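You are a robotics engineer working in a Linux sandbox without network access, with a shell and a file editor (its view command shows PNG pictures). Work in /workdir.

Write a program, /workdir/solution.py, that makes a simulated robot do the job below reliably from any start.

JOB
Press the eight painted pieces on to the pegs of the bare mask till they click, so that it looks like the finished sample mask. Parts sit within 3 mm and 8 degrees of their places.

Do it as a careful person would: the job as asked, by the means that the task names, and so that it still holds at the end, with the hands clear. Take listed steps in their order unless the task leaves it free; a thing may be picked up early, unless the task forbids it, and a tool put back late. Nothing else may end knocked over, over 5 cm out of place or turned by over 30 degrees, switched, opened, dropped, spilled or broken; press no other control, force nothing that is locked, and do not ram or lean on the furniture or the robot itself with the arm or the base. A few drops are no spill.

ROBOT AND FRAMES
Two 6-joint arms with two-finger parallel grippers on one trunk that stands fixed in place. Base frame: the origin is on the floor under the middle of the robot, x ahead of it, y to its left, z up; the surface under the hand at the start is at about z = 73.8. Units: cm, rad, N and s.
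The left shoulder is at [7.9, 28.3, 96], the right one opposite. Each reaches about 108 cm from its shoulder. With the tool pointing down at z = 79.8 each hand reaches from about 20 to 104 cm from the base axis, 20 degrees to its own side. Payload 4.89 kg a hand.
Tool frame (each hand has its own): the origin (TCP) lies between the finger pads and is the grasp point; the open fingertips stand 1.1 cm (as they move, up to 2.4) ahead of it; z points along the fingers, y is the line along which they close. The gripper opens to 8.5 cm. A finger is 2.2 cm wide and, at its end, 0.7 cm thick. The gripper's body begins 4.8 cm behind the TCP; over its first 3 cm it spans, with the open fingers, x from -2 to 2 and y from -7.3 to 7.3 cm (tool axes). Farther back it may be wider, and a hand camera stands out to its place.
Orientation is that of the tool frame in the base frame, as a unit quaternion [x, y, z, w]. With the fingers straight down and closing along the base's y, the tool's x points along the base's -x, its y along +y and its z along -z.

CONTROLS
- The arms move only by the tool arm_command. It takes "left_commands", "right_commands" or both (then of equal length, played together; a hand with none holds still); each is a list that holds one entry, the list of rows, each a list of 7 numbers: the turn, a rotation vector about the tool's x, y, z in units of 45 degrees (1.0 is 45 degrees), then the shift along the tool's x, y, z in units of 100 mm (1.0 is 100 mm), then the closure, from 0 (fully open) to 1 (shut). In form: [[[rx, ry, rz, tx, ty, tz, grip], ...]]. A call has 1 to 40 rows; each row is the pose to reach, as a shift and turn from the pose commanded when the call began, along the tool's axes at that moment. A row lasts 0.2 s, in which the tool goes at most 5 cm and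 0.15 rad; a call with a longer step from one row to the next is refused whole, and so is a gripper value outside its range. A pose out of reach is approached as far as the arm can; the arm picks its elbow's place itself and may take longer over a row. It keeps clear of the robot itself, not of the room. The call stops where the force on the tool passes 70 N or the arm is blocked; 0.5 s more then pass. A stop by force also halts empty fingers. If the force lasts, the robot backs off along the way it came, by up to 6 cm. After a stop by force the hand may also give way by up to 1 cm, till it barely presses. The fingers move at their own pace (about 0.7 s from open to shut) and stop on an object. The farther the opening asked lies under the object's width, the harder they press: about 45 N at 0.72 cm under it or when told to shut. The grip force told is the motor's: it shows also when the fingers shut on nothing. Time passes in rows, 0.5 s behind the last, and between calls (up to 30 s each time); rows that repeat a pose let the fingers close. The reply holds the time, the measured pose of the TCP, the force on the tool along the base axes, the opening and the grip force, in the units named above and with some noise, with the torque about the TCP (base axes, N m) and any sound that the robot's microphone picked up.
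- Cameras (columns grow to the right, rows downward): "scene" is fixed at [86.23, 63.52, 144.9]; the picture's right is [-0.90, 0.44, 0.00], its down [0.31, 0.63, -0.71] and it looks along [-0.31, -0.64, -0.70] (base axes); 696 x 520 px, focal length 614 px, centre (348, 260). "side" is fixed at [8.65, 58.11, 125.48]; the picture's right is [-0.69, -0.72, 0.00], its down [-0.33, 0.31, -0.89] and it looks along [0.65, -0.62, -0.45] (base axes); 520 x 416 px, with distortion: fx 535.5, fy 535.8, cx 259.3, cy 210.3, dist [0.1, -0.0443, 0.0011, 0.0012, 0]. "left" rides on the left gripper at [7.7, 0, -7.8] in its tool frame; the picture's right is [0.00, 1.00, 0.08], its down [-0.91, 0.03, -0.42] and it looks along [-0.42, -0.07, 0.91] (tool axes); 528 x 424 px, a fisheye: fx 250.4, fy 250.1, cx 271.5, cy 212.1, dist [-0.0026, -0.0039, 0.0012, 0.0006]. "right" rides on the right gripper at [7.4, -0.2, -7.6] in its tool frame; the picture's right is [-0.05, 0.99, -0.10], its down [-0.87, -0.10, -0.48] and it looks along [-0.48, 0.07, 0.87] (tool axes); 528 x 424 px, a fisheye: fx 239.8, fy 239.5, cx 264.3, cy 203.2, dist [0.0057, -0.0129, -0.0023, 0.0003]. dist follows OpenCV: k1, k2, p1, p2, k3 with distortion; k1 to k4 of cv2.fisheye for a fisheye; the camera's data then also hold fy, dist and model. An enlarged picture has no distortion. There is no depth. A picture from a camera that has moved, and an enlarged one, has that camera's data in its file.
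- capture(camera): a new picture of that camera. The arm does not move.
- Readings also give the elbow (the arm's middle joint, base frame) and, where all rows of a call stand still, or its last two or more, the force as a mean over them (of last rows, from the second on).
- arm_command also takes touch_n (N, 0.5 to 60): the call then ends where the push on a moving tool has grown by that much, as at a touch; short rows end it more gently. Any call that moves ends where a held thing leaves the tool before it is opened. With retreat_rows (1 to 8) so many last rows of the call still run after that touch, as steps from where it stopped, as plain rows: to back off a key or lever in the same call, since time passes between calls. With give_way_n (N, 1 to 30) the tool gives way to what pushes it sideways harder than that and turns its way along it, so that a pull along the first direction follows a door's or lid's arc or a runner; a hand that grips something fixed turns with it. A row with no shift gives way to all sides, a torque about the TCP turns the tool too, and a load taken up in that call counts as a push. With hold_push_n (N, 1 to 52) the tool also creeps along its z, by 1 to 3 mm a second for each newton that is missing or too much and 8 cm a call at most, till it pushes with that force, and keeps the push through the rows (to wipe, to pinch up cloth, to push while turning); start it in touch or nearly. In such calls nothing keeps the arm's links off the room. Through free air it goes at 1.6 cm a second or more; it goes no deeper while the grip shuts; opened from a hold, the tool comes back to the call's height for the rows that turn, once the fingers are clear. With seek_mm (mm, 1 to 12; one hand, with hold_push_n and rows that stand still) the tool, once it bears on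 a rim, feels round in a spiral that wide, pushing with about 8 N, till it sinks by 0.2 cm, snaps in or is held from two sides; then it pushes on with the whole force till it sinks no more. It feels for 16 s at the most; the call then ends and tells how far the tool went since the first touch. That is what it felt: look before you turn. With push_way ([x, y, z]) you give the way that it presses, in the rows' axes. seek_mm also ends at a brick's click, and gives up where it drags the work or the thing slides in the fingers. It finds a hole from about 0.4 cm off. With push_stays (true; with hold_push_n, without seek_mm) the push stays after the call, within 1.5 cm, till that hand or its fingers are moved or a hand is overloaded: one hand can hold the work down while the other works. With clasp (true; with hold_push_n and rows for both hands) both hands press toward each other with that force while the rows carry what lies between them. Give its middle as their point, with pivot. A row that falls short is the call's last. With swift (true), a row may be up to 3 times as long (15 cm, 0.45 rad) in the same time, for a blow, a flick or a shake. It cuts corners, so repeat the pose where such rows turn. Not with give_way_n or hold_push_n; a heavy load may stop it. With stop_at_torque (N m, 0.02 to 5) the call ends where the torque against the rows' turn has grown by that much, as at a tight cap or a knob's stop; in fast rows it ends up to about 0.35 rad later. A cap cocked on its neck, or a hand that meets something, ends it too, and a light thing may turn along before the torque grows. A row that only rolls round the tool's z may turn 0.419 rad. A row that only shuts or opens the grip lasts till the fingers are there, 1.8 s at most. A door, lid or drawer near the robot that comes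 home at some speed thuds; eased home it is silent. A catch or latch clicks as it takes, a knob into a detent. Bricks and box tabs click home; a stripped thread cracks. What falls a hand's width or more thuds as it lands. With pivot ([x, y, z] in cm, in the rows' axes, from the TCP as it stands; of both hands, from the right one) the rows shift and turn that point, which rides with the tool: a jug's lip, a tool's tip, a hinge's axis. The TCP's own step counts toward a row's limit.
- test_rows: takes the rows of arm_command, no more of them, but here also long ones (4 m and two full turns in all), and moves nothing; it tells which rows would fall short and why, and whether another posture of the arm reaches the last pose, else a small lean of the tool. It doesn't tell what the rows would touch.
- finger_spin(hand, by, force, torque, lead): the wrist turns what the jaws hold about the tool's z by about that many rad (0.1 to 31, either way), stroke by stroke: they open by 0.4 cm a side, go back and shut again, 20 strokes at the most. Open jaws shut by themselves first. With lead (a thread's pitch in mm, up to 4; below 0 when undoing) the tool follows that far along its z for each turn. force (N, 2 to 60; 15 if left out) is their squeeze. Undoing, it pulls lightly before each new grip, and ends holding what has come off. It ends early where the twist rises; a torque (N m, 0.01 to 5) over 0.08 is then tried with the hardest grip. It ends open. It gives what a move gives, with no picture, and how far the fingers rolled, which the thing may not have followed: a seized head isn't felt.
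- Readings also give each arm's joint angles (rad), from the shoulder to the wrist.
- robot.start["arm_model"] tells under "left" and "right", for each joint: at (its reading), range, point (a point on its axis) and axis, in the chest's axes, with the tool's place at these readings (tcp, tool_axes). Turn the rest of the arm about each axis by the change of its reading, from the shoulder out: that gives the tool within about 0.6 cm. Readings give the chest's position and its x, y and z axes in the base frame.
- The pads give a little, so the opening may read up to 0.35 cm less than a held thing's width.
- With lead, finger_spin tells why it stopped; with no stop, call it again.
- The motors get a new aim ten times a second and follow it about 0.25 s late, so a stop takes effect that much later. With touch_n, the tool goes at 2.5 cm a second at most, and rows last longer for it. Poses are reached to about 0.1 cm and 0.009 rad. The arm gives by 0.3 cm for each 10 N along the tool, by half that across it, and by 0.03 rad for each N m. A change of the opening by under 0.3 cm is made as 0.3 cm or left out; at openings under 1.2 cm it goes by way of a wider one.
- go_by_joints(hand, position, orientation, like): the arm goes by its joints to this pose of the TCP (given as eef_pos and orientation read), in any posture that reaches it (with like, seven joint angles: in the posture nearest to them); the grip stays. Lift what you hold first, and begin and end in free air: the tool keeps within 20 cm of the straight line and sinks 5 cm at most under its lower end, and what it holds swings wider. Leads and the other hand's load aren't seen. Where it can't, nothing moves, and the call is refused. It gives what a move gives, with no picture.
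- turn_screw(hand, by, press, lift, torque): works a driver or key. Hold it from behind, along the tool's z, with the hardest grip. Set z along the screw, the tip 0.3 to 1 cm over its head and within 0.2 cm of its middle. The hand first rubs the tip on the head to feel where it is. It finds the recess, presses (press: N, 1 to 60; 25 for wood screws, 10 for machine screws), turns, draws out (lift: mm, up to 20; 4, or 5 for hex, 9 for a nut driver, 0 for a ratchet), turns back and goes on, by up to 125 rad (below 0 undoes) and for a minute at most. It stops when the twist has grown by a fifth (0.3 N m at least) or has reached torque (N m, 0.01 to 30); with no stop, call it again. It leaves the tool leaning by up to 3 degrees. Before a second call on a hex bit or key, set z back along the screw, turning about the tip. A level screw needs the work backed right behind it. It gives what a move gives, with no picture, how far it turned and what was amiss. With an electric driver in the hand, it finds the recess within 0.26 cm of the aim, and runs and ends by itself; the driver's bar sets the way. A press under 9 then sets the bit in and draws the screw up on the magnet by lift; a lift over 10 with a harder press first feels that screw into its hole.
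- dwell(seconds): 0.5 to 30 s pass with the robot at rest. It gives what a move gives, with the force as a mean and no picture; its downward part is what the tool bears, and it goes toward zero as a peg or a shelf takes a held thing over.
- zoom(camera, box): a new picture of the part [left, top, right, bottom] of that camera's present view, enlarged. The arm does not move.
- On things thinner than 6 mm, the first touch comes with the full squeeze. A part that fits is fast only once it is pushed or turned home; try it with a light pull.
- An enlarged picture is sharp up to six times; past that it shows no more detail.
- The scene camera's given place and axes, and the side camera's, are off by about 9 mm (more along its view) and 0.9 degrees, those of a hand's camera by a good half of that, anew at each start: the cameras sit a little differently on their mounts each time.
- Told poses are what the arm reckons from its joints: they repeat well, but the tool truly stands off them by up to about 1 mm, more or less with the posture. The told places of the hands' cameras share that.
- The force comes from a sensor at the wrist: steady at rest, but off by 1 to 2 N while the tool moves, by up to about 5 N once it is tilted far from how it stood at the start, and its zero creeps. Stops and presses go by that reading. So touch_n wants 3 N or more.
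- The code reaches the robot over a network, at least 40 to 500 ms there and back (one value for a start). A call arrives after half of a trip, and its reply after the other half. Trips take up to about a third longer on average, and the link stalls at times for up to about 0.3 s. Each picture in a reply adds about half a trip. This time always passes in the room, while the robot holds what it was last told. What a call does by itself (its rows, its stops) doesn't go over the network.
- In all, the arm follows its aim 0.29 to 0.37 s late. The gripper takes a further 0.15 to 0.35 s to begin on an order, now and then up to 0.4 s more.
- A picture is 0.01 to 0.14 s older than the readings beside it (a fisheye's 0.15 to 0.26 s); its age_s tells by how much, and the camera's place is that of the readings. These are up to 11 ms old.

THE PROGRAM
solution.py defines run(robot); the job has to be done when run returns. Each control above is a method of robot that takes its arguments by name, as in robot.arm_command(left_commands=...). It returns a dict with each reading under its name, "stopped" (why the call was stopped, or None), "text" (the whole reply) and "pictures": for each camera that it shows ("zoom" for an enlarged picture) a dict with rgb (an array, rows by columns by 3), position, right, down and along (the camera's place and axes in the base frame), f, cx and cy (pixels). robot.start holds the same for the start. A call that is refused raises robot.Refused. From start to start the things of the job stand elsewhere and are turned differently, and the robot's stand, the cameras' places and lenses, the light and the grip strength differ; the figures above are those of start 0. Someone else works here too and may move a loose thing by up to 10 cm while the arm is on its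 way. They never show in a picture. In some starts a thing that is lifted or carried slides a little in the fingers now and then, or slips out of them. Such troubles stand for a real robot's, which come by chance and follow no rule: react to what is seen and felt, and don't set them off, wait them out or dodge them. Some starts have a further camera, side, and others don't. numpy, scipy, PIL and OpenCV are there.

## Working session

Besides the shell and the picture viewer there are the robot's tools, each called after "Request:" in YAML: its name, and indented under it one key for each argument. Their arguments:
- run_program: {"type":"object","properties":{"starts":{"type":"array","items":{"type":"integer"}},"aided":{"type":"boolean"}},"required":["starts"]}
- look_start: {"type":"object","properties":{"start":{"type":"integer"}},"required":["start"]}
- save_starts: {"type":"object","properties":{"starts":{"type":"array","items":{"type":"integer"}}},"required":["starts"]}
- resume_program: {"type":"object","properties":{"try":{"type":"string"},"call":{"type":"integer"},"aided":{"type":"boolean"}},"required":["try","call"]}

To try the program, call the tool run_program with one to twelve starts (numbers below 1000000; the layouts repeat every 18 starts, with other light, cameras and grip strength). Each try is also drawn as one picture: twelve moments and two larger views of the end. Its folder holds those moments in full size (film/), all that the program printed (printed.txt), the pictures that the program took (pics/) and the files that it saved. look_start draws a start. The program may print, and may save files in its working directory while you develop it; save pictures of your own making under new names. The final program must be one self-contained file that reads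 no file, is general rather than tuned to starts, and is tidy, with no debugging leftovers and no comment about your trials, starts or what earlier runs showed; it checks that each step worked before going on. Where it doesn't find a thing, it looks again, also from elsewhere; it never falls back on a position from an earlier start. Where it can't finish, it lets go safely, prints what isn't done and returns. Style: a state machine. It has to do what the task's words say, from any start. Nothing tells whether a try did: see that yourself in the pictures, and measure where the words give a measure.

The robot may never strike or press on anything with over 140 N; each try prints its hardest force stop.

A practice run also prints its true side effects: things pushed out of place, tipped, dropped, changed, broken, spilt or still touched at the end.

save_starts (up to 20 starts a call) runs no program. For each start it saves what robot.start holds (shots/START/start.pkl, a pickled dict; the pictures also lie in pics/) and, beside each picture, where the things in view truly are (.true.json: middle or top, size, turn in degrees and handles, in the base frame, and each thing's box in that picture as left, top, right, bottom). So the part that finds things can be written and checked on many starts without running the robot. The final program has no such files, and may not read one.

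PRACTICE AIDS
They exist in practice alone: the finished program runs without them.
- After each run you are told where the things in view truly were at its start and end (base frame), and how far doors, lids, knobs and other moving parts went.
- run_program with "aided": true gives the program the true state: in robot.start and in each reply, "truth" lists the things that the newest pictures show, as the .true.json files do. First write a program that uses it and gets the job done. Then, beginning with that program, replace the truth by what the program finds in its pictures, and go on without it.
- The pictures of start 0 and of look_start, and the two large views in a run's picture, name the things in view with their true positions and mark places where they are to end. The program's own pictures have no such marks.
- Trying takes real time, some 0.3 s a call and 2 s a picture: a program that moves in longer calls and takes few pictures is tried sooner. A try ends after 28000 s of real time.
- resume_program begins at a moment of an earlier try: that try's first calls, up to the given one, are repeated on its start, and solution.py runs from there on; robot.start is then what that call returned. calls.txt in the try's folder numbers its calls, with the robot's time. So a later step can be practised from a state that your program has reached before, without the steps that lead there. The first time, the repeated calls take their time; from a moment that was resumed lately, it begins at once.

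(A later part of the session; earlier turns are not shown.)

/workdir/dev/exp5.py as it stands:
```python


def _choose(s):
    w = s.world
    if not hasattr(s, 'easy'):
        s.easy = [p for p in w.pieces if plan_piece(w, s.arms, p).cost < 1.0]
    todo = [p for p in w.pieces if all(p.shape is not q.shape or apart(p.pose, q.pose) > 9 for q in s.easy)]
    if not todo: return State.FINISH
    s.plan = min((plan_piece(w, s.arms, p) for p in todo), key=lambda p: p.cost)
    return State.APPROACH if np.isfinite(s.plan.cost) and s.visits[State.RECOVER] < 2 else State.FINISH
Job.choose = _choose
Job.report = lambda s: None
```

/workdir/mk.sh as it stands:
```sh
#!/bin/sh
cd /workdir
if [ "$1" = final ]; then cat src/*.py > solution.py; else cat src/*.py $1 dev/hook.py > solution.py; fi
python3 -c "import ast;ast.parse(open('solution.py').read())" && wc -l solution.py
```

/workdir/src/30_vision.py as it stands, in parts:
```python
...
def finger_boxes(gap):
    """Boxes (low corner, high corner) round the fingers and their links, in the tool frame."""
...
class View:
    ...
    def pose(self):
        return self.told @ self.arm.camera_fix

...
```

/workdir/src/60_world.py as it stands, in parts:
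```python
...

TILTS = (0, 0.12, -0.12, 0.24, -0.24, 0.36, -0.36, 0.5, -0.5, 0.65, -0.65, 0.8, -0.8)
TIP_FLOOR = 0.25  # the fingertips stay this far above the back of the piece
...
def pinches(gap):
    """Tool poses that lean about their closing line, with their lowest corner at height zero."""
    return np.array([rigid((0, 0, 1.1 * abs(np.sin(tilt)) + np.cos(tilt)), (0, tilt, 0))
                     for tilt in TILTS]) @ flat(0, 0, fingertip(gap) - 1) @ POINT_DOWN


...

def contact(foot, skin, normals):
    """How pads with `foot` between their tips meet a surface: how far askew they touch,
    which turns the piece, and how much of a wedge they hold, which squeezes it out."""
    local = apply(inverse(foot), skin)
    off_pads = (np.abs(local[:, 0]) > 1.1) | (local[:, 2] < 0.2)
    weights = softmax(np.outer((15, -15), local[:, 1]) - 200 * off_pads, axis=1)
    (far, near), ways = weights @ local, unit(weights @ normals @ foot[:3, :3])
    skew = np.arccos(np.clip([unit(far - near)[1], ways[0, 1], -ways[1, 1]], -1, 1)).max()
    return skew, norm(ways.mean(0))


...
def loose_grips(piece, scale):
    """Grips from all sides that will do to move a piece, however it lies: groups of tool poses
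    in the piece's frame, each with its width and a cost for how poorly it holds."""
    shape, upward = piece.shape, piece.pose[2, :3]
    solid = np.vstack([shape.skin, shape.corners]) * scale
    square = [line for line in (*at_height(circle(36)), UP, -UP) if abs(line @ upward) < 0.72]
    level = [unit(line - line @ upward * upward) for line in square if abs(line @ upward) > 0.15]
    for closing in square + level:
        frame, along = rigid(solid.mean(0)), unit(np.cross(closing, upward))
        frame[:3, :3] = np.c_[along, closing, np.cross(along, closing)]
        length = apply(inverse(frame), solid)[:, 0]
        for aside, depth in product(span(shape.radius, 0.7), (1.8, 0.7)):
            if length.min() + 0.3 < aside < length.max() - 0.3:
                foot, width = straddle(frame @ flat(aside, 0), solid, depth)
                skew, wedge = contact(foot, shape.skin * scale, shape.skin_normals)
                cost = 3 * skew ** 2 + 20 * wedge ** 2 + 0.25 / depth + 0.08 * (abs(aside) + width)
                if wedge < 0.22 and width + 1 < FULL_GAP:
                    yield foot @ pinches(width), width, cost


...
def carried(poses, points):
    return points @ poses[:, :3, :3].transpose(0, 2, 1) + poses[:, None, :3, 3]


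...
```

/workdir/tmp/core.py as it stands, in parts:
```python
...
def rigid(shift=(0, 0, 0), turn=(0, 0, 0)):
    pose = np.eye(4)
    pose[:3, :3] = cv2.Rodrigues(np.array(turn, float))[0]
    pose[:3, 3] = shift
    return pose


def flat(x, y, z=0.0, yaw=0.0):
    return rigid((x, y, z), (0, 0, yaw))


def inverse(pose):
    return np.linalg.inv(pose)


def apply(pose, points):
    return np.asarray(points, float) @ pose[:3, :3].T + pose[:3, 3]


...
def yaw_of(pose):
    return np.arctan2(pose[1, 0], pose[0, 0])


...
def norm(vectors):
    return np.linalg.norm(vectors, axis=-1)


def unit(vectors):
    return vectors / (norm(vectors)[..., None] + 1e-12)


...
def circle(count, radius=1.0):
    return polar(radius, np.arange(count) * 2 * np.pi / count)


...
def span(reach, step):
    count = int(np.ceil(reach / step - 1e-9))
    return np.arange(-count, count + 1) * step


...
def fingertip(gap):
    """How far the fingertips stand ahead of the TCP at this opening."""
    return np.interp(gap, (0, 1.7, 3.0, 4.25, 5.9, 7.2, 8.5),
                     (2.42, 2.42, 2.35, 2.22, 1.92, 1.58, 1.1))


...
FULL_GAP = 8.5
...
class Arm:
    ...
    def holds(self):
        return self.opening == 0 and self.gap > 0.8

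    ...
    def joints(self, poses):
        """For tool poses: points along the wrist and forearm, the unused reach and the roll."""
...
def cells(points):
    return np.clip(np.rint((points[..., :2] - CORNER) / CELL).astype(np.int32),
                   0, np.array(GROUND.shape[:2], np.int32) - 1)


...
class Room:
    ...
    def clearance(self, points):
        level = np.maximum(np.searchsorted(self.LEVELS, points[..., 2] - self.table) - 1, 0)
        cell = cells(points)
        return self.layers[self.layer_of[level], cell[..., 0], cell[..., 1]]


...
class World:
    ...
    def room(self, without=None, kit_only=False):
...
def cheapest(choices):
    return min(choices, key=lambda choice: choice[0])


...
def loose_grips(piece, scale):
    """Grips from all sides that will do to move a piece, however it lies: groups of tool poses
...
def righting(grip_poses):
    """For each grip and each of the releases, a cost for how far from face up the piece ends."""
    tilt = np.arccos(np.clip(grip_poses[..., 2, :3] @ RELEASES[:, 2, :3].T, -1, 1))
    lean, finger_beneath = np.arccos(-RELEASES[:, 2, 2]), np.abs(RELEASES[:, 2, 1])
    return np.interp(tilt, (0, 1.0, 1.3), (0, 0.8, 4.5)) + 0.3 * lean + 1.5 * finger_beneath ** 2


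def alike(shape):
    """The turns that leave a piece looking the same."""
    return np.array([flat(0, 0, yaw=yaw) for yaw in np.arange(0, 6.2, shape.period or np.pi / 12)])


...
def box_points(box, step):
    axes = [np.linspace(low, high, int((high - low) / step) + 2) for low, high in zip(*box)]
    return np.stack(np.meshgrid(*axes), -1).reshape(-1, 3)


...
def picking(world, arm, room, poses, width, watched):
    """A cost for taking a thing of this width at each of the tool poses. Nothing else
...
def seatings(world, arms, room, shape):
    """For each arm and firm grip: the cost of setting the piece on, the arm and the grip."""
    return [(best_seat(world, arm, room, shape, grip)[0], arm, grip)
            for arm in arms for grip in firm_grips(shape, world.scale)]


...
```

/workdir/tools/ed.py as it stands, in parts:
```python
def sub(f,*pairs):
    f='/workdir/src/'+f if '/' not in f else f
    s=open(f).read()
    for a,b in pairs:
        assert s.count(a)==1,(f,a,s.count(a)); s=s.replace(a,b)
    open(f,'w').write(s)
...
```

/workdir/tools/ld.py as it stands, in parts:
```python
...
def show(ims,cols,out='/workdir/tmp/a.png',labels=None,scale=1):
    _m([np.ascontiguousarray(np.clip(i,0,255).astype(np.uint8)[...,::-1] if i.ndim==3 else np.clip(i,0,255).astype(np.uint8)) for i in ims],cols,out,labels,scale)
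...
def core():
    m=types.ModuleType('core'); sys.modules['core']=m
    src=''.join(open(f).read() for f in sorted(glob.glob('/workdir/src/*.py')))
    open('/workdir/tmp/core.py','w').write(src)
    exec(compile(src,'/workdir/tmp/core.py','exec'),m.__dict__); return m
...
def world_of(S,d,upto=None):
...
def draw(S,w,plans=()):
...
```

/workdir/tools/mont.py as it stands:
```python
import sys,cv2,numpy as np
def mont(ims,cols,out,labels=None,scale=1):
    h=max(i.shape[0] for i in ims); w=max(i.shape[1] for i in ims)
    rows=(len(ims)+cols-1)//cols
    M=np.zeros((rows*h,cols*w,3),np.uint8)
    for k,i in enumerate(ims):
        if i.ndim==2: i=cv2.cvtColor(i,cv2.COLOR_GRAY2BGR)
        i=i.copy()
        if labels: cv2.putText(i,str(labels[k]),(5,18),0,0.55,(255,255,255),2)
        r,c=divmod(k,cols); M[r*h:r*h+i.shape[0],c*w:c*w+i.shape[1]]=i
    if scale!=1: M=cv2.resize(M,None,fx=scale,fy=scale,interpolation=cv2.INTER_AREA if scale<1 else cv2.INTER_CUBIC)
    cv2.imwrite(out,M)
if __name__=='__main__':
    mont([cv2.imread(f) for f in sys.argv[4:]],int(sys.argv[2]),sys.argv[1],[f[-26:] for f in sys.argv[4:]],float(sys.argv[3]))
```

```bash
cd /workdir && cat > dev/t_far.py <<'E'
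import sys,time; sys.path.insert(0,'/workdir/tools')
from ld import *
S=core(); ims=[]
for d in sys.argv[2:]:
    w,arms,D=world_of(S,d)
    p=max([p for p in w.pieces if p.shape.name==sys.argv[1]],key=lambda p:p.pose[0,3]); room=w.room(without=p)
    firm=S.seatings(w,arms,room,p.shape); detour=S.cheapest(firm)[0]+S.DETOUR_COST
    R=[]
    for c,arm,g in firm:
        P=p.pose@S.alike(p.shape)@g.pose; k=S.picking(w,arm,room,P,g.width,True); R.append((k.min()+min(c,detour),k.min(),'firm',arm,P[k.argmin()],g.width))
    R=sorted(R,key=lambda r:r[0])[:2]; Q=[]
    for arm in arms:
        for poses,width,cost in S.loose_grips(p,w.scale):
            P=p.pose@poses; k=S.picking(w,arm,room,P,width,True); t=k+cost+S.righting(poses).min(1)+detour; Q.append((t.min(),k[t.argmin()],'loose %.2f'%cost,arm,P[t.argmin()],width))
    R+=sorted(Q,key=lambda r:r[0])[:4]
    print(d,p.pose[:3,3],np.degrees(S.yaw_of(p.pose)),'table',w.table,'scale',w.scale)
    for t,k,n,arm,T,wd in R:
        if not np.isfinite(t): continue
        cl=[round(float(room.clearance(S.apply(T,S.box_points(b,1.))).min()),1) for b in S.finger_boxes(wd+1.6)+S.BODY_BOXES]
        G=S.inverse(p.pose)@T
        print('  %.2f pick %.2f'%(t,k),n,arm.name,'w %.2f lean %.2f spare %.1f'%(wd,np.arccos(-T[2,2].clip(-1,1)),arm.joints(T)[1]),'at',G[:3,3],'closing',np.degrees(np.arctan2(G[1,1],G[0,1])).round(),cl,room.clearance(arm.joints(T)[0]-5*S.UP).round(1))
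    b=min(R,key=lambda r:r[0]); c=S.cells(p.pose[:3,3]); ims.append(cv2.resize(draw(S,w,[(b[3],b[4],b[5]+1.6)])[c[0]-130:c[0]+70,c[1]-100:c[1]+100],(450,450),interpolation=0))
show(ims,3)
E
python3 dev/t_far.py crest 024_start57 024_start39 011_start3; sed -n 1,60p src/30_vision.py | grep -n "def finger\|PALM" ; grep -n -A22 "^def fingertip" src/*.py
```

```text
024_start57 [101.978   0.867  75.319] -110.75787550148586 table 74.1155009530796 scale 1.0504138753078034
  6.81 pick 5.53 firm left w 4.62 lean 0.65 spare 1.7 at [ 0.    -1.013  1.369] closing 180.0 [2.6, 1.4, -0.9, -1.4, 8.9, 8.5, 8.4, 6.4, 1.9, 4.4, 3.4] [17.  21.4 15.8 26.8 37.1]
  11.01 pick 9.74 firm left w 4.62 lean 0.80 spare 3.2 at [ 0.    -1.142  1.278] closing 180.0 [2.6, 1.4, -1.0, -1.4, 9.1, 8.6, 8.4, 6.3, 1.5, 4.2, 3.6] [18.3 12.7  7.8 27.1 38.3]
  4.89 pick 2.53 loose 0.89 left w 4.58 lean 0.65 spare 0.7 at [ 0.298 -1.212  1.685] closing 20.0 [9.4, 9.4, 9.9, 7.9, 2.4, 1.9, 0.1, -0.1, 3.4, 5.4, 5.0] [20.3 24.3 17.9 28.1 38. ]
  4.91 pick 2.81 loose 0.59 right w 3.74 lean 0.80 spare 1.2 at [ 0.114 -0.075  1.362] closing 60.0 [7.8, 7.9, 9.1, 8.4, 2.5, 2.4, 2.8, 3.7, 6.3, 4.7, 7.1] [24.   3.5 10.4 35.6 37.1]
  5.13 pick 2.81 loose 0.81 right w 3.74 lean 0.80 spare 1.2 at [ 0.114 -0.075  1.673] closing 60.0 [7.8, 7.9, 9.1, 8.4, 2.5, 2.4, 2.8, 3.7, 6.3, 4.8, 7.7] [24.   3.5 10.4 35.6 37.1]
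  5.23 pick 3.10 loose 0.67 left w 4.58 lean 0.65 spare 0.7 at [ 0.298 -1.212  1.374] closing 20.0 [9.4, 9.4, 9.6, 7.9, 2.4, 1.9, -0.1, -0.1, 3.2, 5.3, 4.6] [19.3 23.3 16.9 28.1 38. ]
024_start39 [101.878   0.863  75.424] -110.61080113164451 table 74.16016779135855 scale 1.0508441248235871
  6.71 pick 5.43 firm left w 4.62 lean 0.65 spare 1.8 at [ 0.    -1.012  1.368] closing 180.0 [2.8, 1.6, -0.8, -1.4, 9.1, 8.9, 8.4, 6.5, 2.0, 4.7, 3.3] [17.2 21.6 15.9 27.1 37.2]
  10.75 pick 9.47 firm left w 4.62 lean 0.80 spare 3.3 at [ 0.    -1.142  1.277] closing 180.0 [2.8, 1.6, -0.9, -1.4, 9.4, 8.6, 8.5, 6.4, 1.7, 4.1, 3.6] [18.7 12.9  7.7 27.6 38.4]
  3.52 pick 1.41 loose 0.59 right w 3.74 lean 0.80 spare 1.3 at [ 0.114 -0.075  1.362] closing 60.0 [7.9, 8.3, 9.6, 8.6, 2.9, 2.6, 2.9, 4.1, 6.4, 5.0, 8.4] [24.3 27.3 16.4 20.4 39.1]
  3.74 pick 1.41 loose 0.81 right w 3.74 lean 0.80 spare 1.3 at [ 0.114 -0.075  1.673] closing 60.0 [7.9, 8.3, 9.6, 8.6, 2.9, 2.6, 2.9, 4.1, 6.4, 5.0, 8.9] [24.3 27.3 16.4 20.4 39.1]
  4.19 pick 1.80 loose 0.88 left w 4.39 lean 0.80 spare 0.7 at [ 0.538 -1.318  1.307] closing 30.0 [9.6, 9.7, 10.1, 8.2, 2.8, 2.4, 0.9, 1.5, 4.6, 5.5, 6.8] [22.4 18.8  8.5 27.9 37.7]
  4.34 pick 1.40 loose 1.42 right w 3.45 lean 0.80 spare 1.1 at [ 0.927 -0.044  1.383] closing 70.0 [8.1, 8.2, 9.9, 9.4, 3.6, 3.9, 4.7, 6.0, 7.9, 5.9, 9.8] [22.8 27.2 13.5 18.3 37.1]
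011_start3 [102.405   0.857  75.045] -110.66486507008413 table 74.08965355936718 scale 1.0554409233898845
  6.74 pick 5.50 firm left w 4.64 lean 0.65 spare 1.2 at [ 0.    -1.012  1.359] closing 180.0 [2.6, 1.6, -0.9, -1.6, 8.9, 8.6, 8.1, 6.1, 1.4, 4.4, 3.3] [16.7 21.1 15.3 26.6 36.8]
  12.02 pick 10.79 firm left w 4.64 lean 0.80 spare 2.7 at [ 0.    -1.14   1.269] closing 180.0 [2.6, 1.3, -1.1, -1.6, 9.2, 8.4, 8.0, 5.9, 1.2, 3.7, 3.3] [18.2 21.6 15.9 26.1 37.2]
  3.67 pick 1.60 loose 0.59 right w 3.76 lean 0.80 spare 0.8 at [ 0.103 -0.068  1.354] closing 60.0 [8.1, 8.3, 9.4, 8.6, 2.9, 2.6, 2.2, 3.6, 5.4, 4.7, 8.0] [23.7 27.6 17.6 35.2 38.3]
  3.73 pick 1.44 loose 0.81 right w 3.76 lean 0.80 spare 0.8 at [ 0.101 -0.067  1.683] closing 60.0 [8.1, 8.3, 9.4, 8.6, 2.9, 2.6, 2.4, 3.6, 6.0, 5.0, 8.0] [23.7 27.6 17.6 35.2 38.3]
  5.82 pick 3.67 loose 0.67 left w 4.61 lean 0.80 spare 1.5 at [ 0.34  -1.331  1.274] closing 20.0 [9.6, 9.4, 9.4, 7.6, 2.6, 1.9, -0.4, -0.4, 3.0, 5.3, 5.3] [20.7 24.  17.4 27.4 38.1]
  5.85 pick 3.70 loose 0.67 left w 4.61 lean 0.80 spare 0.9 at [ 0.101 -0.673  1.274] closing 20.0 [9.6, 9.4, 9.4, 7.6, 2.6, 1.9, -0.4, -0.4, 2.9, 5.2, 4.8] [20.2 23.5 16.7 26.6 36.6]
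5:def fingertip(gap):
11:def finger_boxes(gap):
21:PALM_BOX = ((-2.0, -4.0, -12.0), (2.0, 4.0, -4.6))
src/30_vision.py:5:def fingertip(gap):
src/30_vision.py-6-    """How far the fingertips stand ahead of the TCP at this opening."""
src/30_vision.py-7-    return np.interp(gap, (0, 1.7, 3.0, 4.25, 5.9, 7.2, 8.5),
src/30_vision.py-8-                     (2.42, 2.42, 2.35, 2.22, 1.92, 1.58, 1.1))
src/30_vision.py-9-
src/30_vision.py-10-
src/30_vision.py-11-def finger_boxes(gap):
src/30_vision.py-12-    """Boxes (low corner, high corner) round the fingers and their links, in the tool frame."""
src/30_vision.py-13-    tip, pad = fingertip(gap), gap / 2
src/30_vision.py-14-    side = [((-1.1, pad, tip - 0.8), (1.1, pad + 0.8, tip)),
src/30_vision.py-15-            ((-1.1, pad, tip - 3.8), (1.1, pad + 1.3, tip - 0.8)),
src/30_vision.py-16-            ((-1.9, pad, tip - 5.5), (1.9, pad + 3.6, tip - 3.6)),
src/30_vision.py-17-            ((-2.0, 0.7, -9.5), (2.0, 7.3, tip - 5.5))]
src/30_vision.py-18-    return side + [((a[0], -b[1], a[2]), (b[0], -a[1], b[2])) for a, b in side]
src/30_vision.py-19-
src/30_vision.py-20-
src/30_vision.py-21-PALM_BOX = ((-2.0, -4.0, -12.0), (2.0, 4.0, -4.6))
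src/30_vision.py-22-
src/30_vision.py-23-
src/30_vision.py-24-def sample(image, pixels):
src/30_vision.py-25-    """Bilinear lookup for a two-dimensional array of (column, row) pairs."""
src/30_vision.py-26-    return cv2.remap(image, pixels.astype(np.float32), None, cv2.INTER_LINEAR,
src/30_vision.py-27-                     borderMode=cv2.BORDER_REPLICATE)
```

View /workdir/tmp/a.png

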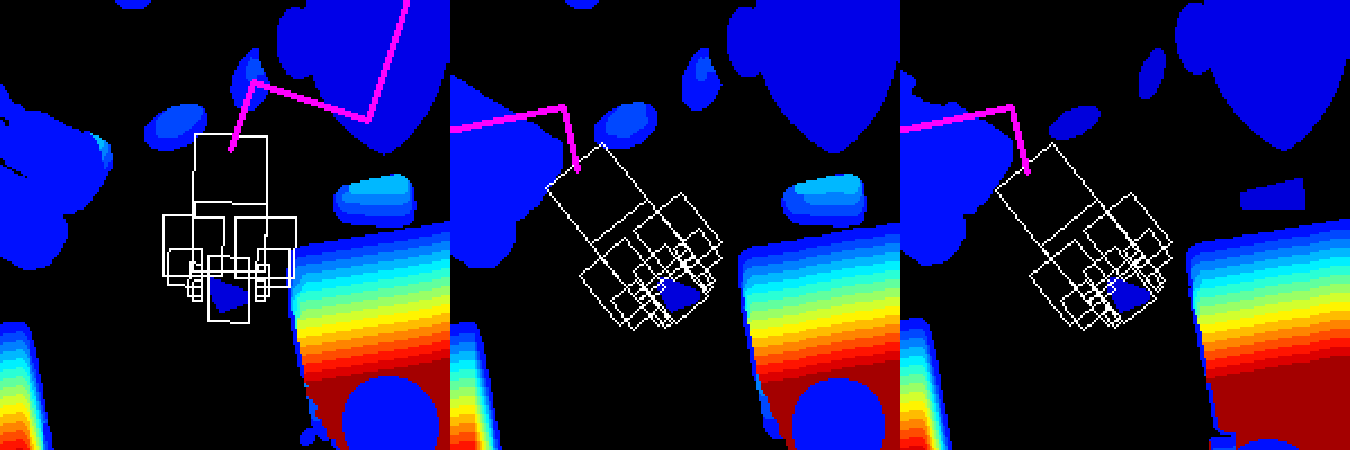

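View /workdir/runs/024_start57/film.png

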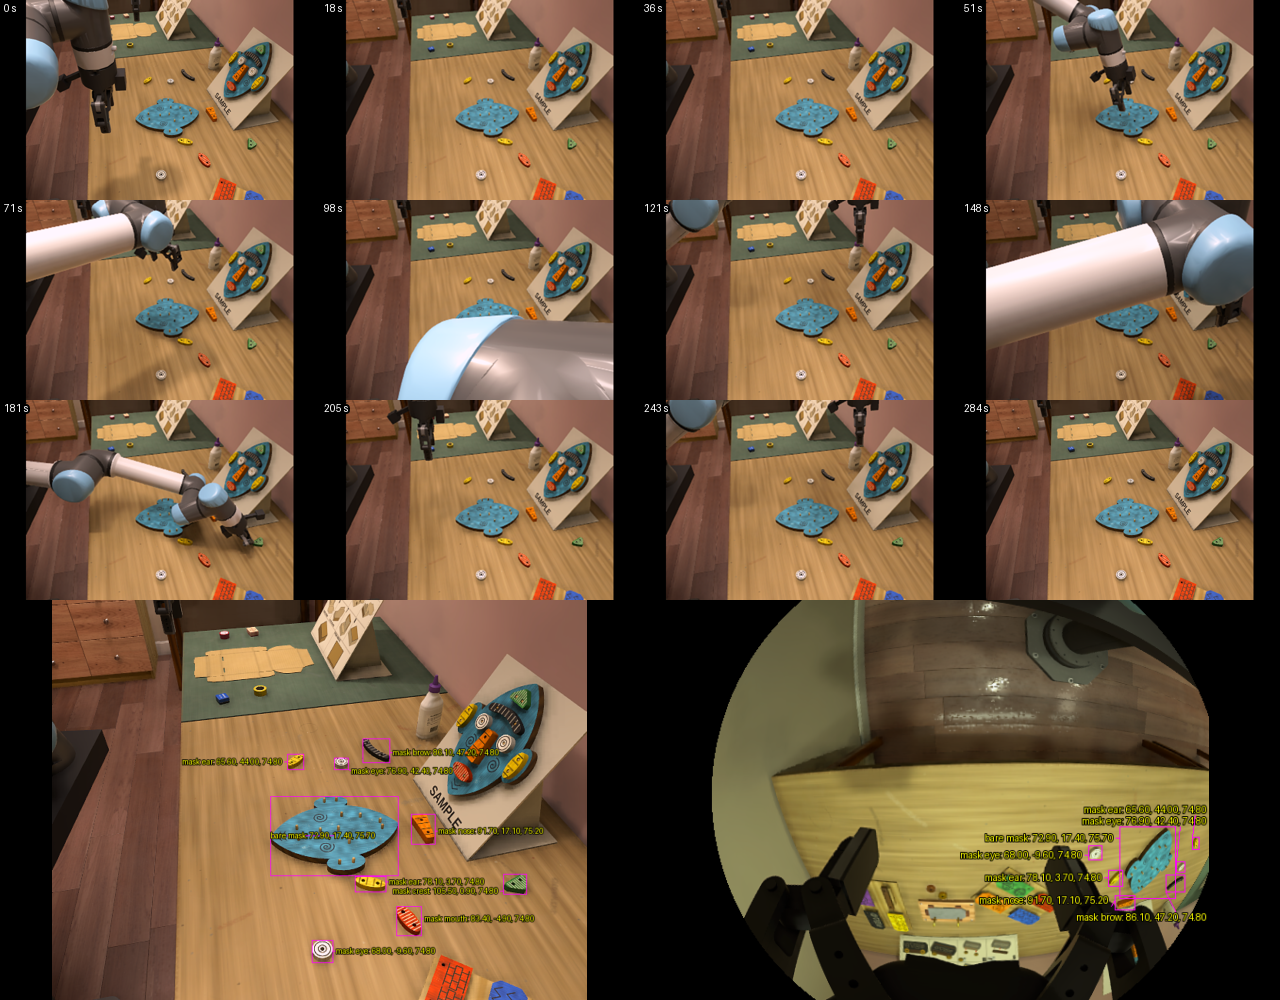

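```bash
cd /workdir && cat tools/ed.py && python3 - <<'E'
import sys; sys.path.insert(0,'tools')
from ed import *
sub('60_world.py',
('''def contact(foot, skin, normals):
    """How pads with `foot` between their tips meet a surface: how far askew they touch,
    which turns the piece, and how much of a wedge they hold, which squeezes it out."""
    local = apply(inverse(foot), skin)
    off_pads = (np.abs(local[:, 0]) > 1.1) | (local[:, 2] < 0.2)
    weights = softmax(np.outer((15, -15), local[:, 1]) - 200 * off_pads, axis=1)
    (far, near), ways = weights @ local, unit(weights @ normals @ foot[:3, :3])
    skew = np.arccos(np.clip([unit(far - near)[1], ways[0, 1], -ways[1, 1]], -1, 1)).max()
    return skew, norm(ways.mean(0))
''','''def contact(poses, gap, skin, normals):
    """How the pads meet a surface at each of the tool poses: how far askew they touch,
    which turns the piece, and how much of a wedge they hold, which squeezes it out."""
    local = carried(inverse(poses), skin)
    off_pads = (np.abs(local[..., 0]) > 0.95) | (local[..., 2] > fingertip(gap) - 0.2)
    weights = softmax(local[:, None, :, 1] * [[15], [-15]] - 200 * off_pads[:, None], axis=-1)
    spots, ways = weights @ local, unit(weights @ normals @ poses[:, :3, :3])
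    straight = np.c_[unit(spots[:, 0] - spots[:, 1])[:, 1], ways[..., 1] * (1, -1)]
    return np.arccos(np.clip(straight.min(1), -1, 1)), norm(ways.mean(1))
'''),
('''    in the piece's frame, each with its width and a cost for how poorly it holds."""''',
 '''    in the piece's frame, each group with its width and with costs for how poorly they hold."""'''),
('''                skew, wedge = contact(foot, shape.skin * scale, shape.skin_normals)
                cost = 3 * skew ** 2 + 20 * wedge ** 2 + 0.25 / depth + 0.08 * (abs(aside) + width)
                if wedge < 0.22 and width + 1 < FULL_GAP:
                    yield foot @ pinches(width), width, cost
''','''                poses = foot @ pinches(width)
                skew, wedge = contact(poses, width, shape.skin * scale, shape.skin_normals)
                cost = 3 * skew ** 2 + 20 * wedge ** 2 + 0.25 / depth + 0.08 * (abs(aside) + width)
                holding = wedge < 0.22
                if holding.any() and width + 1 < FULL_GAP:
                    yield poses[holding], width, cost[holding]
'''),
('''TILTS = (0, 0.12, -0.12, 0.24, -0.24, 0.36, -0.36, 0.5, -0.5, 0.65, -0.65, 0.8, -0.8)''',
 '''TILTS = (0, 0.12, -0.12, 0.24, -0.24, 0.36, -0.36, 0.5, -0.5, 0.65, -0.65, 0.8, -0.8, 0.9, -0.9)'''))
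E
sed -i "s/'loose %.2f'%cost/'loose %.2f'%cost[t.argmin()]/" dev/t_far.py; python3 dev/t_far.py crest 024_start57 024_start39 011_start3 | cut -c1-200
```

```text
def sub(f,*pairs):
    f='/workdir/src/'+f if '/' not in f else f
    s=open(f).read()
    for a,b in pairs:
        assert s.count(a)==1,(f,a,s.count(a)); s=s.replace(a,b)
    open(f,'w').write(s)
def between(f,a,b,new):
    f='/workdir/src/'+f if '/' not in f else f
    s=open(f).read(); i=s.index(a); j=s.index(b,i) if b else len(s); open(f,'w').write(s[:i]+new+s[j:])
024_start57 [101.978   0.867  75.319] -110.75787550148586 table 74.1155009530796 scale 1.0504138753078034
  6.81 pick 5.53 firm left w 4.62 lean 0.65 spare 1.7 at [ 0.    -1.013  1.369] closing 180.0 [2.6, 1.4, -0.9, -1.4, 8.9, 8.5, 8.4, 6.4, 1.9, 4.4, 3.4] [17.  21.4 15.8 26.8 37.1]
  11.01 pick 9.74 firm left w 4.62 lean 0.80 spare 3.2 at [ 0.    -1.142  1.278] closing 180.0 [2.6, 1.4, -1.0, -1.4, 9.1, 8.6, 8.4, 6.3, 1.5, 4.2, 3.6] [18.3 12.7  7.8 27.1 38.3]
  5.47 pick 3.11 loose 0.82 right w 3.74 lean 0.90 spare 1.1 at [-0.419  0.233  1.264] closing 60.0 [7.4, 7.5, 8.9, 8.1, 2.3, 2.1, 2.2, 3.6, 5.7, 5.5, 5.7] [24.2  3.4 10.9 16.5 36.9]
  5.48 pick 3.10 loose 0.91 left w 4.58 lean 0.65 spare 0.7 at [ 0.298 -1.212  1.374] closing 20.0 [9.4, 9.4, 9.6, 7.9, 2.4, 1.9, -0.1, -0.1, 3.2, 5.3, 4.6] [19.3 23.3 16.9 28.1 38. ]
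  6.34 pick 3.38 loose 1.44 left w 4.58 lean 0.80 spare 1.3 at [ 0.103 -0.676  1.283] closing 20.0 [9.4, 9.4, 9.5, 7.9, 2.4, 1.9, -0.1, -0.1, 3.2, 5.5, 5.2] [20.3 16.6  7.7 27.1 37.8]
  6.49 pick 3.74 loose 1.21 right w 3.61 lean 0.90 spare 0.9 at [0.311 0.096 1.273] closing 70.0 [7.3, 7.7, 9.2, 8.9, 2.9, 3.1, 3.9, 5.5, 7.3, 6.6, 4.8] [22.2  1.8 11.3 14.8 34.8]
024_start39 [101.878   0.863  75.424] -110.61080113164451 table 74.16016779135855 scale 1.0508441248235871
  6.71 pick 5.43 firm left w 4.62 lean 0.65 spare 1.8 at [ 0.    -1.012  1.368] closing 180.0 [2.8, 1.6, -0.8, -1.4, 9.1, 8.9, 8.4, 6.5, 2.0, 4.7, 3.3] [17.2 21.6 15.9 27.1 37.2]
  10.75 pick 9.47 firm left w 4.62 lean 0.80 spare 3.3 at [ 0.    -1.142  1.277] closing 180.0 [2.8, 1.6, -0.9, -1.4, 9.4, 8.6, 8.5, 6.4, 1.7, 4.1, 3.6] [18.7 12.9  7.7 27.6 38.4]
  4.01 pick 1.65 loose 0.81 right w 3.74 lean 0.90 spare 1.2 at [-0.42   0.233  1.264] closing 60.0 [7.7, 7.9, 9.2, 8.4, 2.5, 2.4, 2.2, 3.9, 5.7, 5.6, 7.0] [24.3 27.5 16.2 19.6 38.3]
  4.40 pick 1.64 loose 1.21 right w 3.61 lean 0.90 spare 1.0 at [0.311 0.096 1.272] closing 70.0 [7.6, 8.1, 9.4, 9.1, 3.1, 3.4, 4.0, 5.8, 7.4, 6.6, 6.9] [22.5 26.2 13.  17.5 36.2]
  4.66 pick 1.64 loose 1.47 right w 3.61 lean 0.90 spare 1.0 at [0.311 0.096 1.583] closing 70.0 [7.6, 8.1, 9.6, 9.1, 3.1, 3.4, 4.5, 5.8, 7.7, 6.6, 6.9] [22.5 26.2 13.  17.5 36.2]
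  5.50 pick 3.09 loose 0.94 left w 4.59 lean 0.65 spare 0.8 at [ 0.297 -1.212  1.373] closing 20.0 [9.6, 9.6, 9.6, 7.9, 2.6, 2.1, -0.1, -0.1, 3.4, 5.3, 5.0] [19.5 24.7 18.1 28.1 38.1]
011_start3 [102.405   0.857  75.045] -110.66486507008413 table 74.08965355936718 scale 1.0554409233898845
  6.74 pick 5.50 firm left w 4.64 lean 0.65 spare 1.2 at [ 0.    -1.012  1.359] closing 180.0 [2.6, 1.6, -0.9, -1.6, 8.9, 8.6, 8.1, 6.1, 1.4, 4.4, 3.3] [16.7 21.1 15.3 26.6 36.8]
  12.02 pick 10.79 firm left w 4.64 lean 0.80 spare 2.7 at [ 0.    -1.14   1.269] closing 180.0 [2.6, 1.3, -1.1, -1.6, 9.2, 8.4, 8.0, 5.9, 1.2, 3.7, 3.3] [18.2 21.6 15.9 26.1 37.2]
  6.54 pick 3.73 loose 1.29 left w 4.61 lean 0.90 spare 1.9 at [ 0.366 -1.403  1.185] closing 20.0 [9.6, 9.4, 9.4, 7.4, 2.6, 1.9, -0.4, -0.1, 3.1, 5.6, 6.1] [21.5 23.  16.5 27.1 37.8]
  6.58 pick 3.78 loose 1.29 right w 4.61 lean 0.90 spare 0.9 at [ 0.366 -1.403  1.185] closing 20.0 [9.6, 9.4, 9.4, 7.4, 2.6, 1.9, -0.4, -0.1, 3.1, 5.6, 6.1] [21.5 23.9 27.2 30.8 46.2]
  6.62 pick 3.70 loose 1.44 left w 4.61 lean 0.80 spare 0.9 at [ 0.101 -0.673  1.274] closing 20.0 [9.6, 9.4, 9.4, 7.6, 2.6, 1.9, -0.4, -0.4, 2.9, 5.2, 4.8] [20.2 23.5 16.7 26.6 36.6]
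  7.00 pick 4.80 loose 0.76 left w 4.67 lean 0.65 spare 1.5 at [-0.145 -1.218  1.347] closing -10.0 [8.6, 7.9, 7.5, 5.2, 2.7, 1.6, -0.9, -1.9, 0.8, 4.9, 2.3] [15.2 19.9 14.6 26.1 36.3]
```

```bash
cd /workdir && cat > dev/t_far2.py <<'E'
import sys,time; sys.path.insert(0,'/workdir/tools')
from ld import *
S=core(); sh=S.CREST; sc=1.05; ims=[]
for name,at,cl,lean,w in (('ok',(0.114,-0.075,1.362),60,0.8,3.74),('fail',(0.298,-1.212,1.685),20,.65,4.58),('deep',(0.298,-1.212,1.374),20,.65,4.58),('new',(-0.419,0.233,1.264),60,.9,3.74)):
    G=S.flat(*at,np.radians(cl-90))@S.rigid(turn=(0,lean if cl==20 else lean,0))@S.POINT_DOWN
    P=S.flat(102,.9,yaw=np.radians(-110.7))
    if (P@G)[0,2]<0: G=S.flat(*at,np.radians(cl-90))@S.rigid(turn=(0,-lean,0))@S.POINT_DOWN
    print(name,(P@G)[:3,2],S.contact(G[None],w,sh.skin*sc,sh.skin_normals))
    im=np.full((400,400,3),255,np.uint8); f=lambda p:(np.array(p)[...,:2]*(50,-50)+200).astype(np.int32)
    cv2.polylines(im,[f(sh.outline*sc)],True,(0,0,0))
    for sg in (1,-1):
        pts=S.apply(G,S.box_points(((-1.1,sg*w/2,-1.5),(1.1,sg*w/2,S.fingertip(w))),.05)); pts=pts[pts[:,2]<0]
        for p in pts: cv2.circle(im,tuple(f(p-sg*G[:3,1]*p[2]).tolist()),1,(255,0,0))
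    ims.append(im)
show(ims,4)
E
python3 dev/t_far2.py
```

```text
ok [ 0.555  0.454 -0.697] (array([0.516]), array([0.287]))
fail [ 0.605 -0.007 -0.796] (array([1.331]), array([0.635]))
deep [ 0.605 -0.007 -0.796] (array([0.21]), array([0.111]))
new [ 0.606  0.496 -0.622] (array([0.161]), array([0.097]))
```

View /workdir/tmp/a.png

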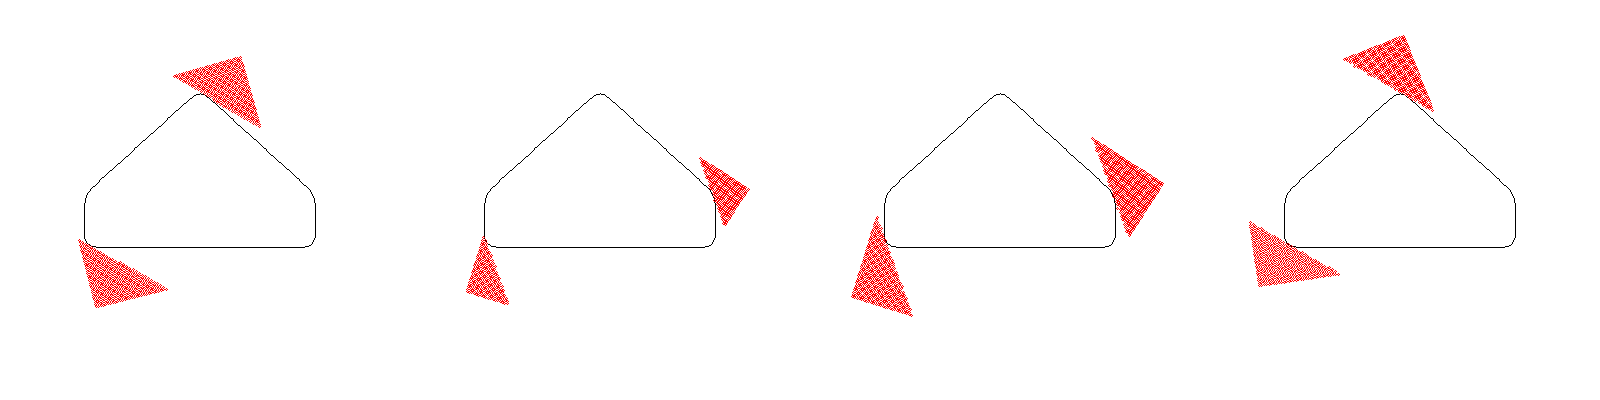

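```bash
cd /workdir && python3 - <<'E'
import sys; sys.path.insert(0,'tools')
from ed import *
sub('60_world.py',('holding = wedge < 0.22','holding = wedge < 0.3'),('span(shape.radius, 0.7), (1.8, 0.7)','span(shape.radius, 0.45), (1.8, 0.7)'))
E
time python3 dev/t_far.py crest 024_start57 024_start39 011_start3 | cut -c1-110; ./mk.sh dev/exp5.py
```

```text
024_start57 [101.978   0.867  75.319] -110.75787550148586 table 74.1155009530796 scale 1.0504138753078034
  6.81 pick 5.53 firm left w 4.62 lean 0.65 spare 1.7 at [ 0.    -1.013  1.369] closing 180.0 [2.6, 1.4, -0.9,
  11.01 pick 9.74 firm left w 4.62 lean 0.80 spare 3.2 at [ 0.    -1.142  1.278] closing 180.0 [2.6, 1.4, -1.0
  5.30 pick 3.00 loose 0.75 right w 3.74 lean 0.90 spare 1.2 at [-0.376  0.208  1.264] closing 60.0 [7.4, 7.8,
  5.49 pick 3.36 loose 0.61 left w 4.58 lean 0.80 spare 1.8 at [ 0.257 -1.099  1.283] closing 20.0 [9.4, 9.4, 
  6.04 pick 2.90 loose 1.63 right w 3.74 lean 0.80 spare 1.0 at [-0.059  0.025  1.362] closing 60.0 [7.6, 7.7,
  6.14 pick 3.42 loose 1.18 left w 4.58 lean 0.90 spare 2.2 at [ 0.283 -1.171  1.504] closing 20.0 [9.4, 9.4, 
024_start39 [101.878   0.863  75.424] -110.61080113164451 table 74.16016779135855 scale 1.0508441248235871
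  6.71 pick 5.43 firm left w 4.62 lean 0.65 spare 1.8 at [ 0.    -1.012  1.368] closing 180.0 [2.8, 1.6, -0.8,
  10.75 pick 9.47 firm left w 4.62 lean 0.80 spare 3.3 at [ 0.    -1.142  1.277] closing 180.0 [2.8, 1.6, -0.9
  3.95 pick 1.65 loose 0.75 right w 3.74 lean 0.90 spare 1.3 at [-0.376  0.208  1.264] closing 60.0 [7.7, 8.1,
  4.37 pick 1.65 loose 1.17 right w 3.61 lean 0.90 spare 0.8 at [0.123 0.164 1.272] closing 70.0 [7.4, 7.8, 9.
  4.54 pick 1.65 loose 1.35 right w 3.61 lean 0.90 spare 0.8 at [0.123 0.164 1.583] closing 70.0 [7.4, 7.8, 9.
  4.57 pick 1.42 loose 1.63 right w 3.74 lean 0.80 spare 1.1 at [-0.059  0.025  1.362] closing 60.0 [7.9, 8.1,
011_start3 [102.405   0.857  75.045] -110.66486507008413 table 74.08965355936718 scale 1.0554409233898845
  6.74 pick 5.50 firm left w 4.64 lean 0.65 spare 1.2 at [ 0.    -1.012  1.359] closing 180.0 [2.6, 1.6, -0.9,
  12.02 pick 10.79 firm left w 4.64 lean 0.80 spare 2.7 at [ 0.    -1.14   1.269] closing 180.0 [2.6, 1.3, -1.
  5.21 pick 2.08 loose 1.61 right w 3.76 lean 0.90 spare 1.1 at [ 0.003 -0.01   1.256] closing 60.0 [7.9, 8.3,
  5.64 pick 1.65 loose 2.48 right w 3.76 lean 0.90 spare 1.2 at [ 0.001 -0.01   1.585] closing 60.0 [7.9, 8.3,
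  5.81 pick 3.68 loose 0.65 left w 4.61 lean 0.80 spare 1.3 at [ 0.255 -1.096  1.274] closing 20.0 [9.6, 9.4, 
  6.49 pick 3.80 loose 1.18 left w 4.61 lean 0.90 spare 1.7 at [ 0.281 -1.168  1.501] closing 20.0 [9.6, 9.4, 
1883 solution.py
real	0m15.977s
user	0m18.368s
sys	0m0.904s
```

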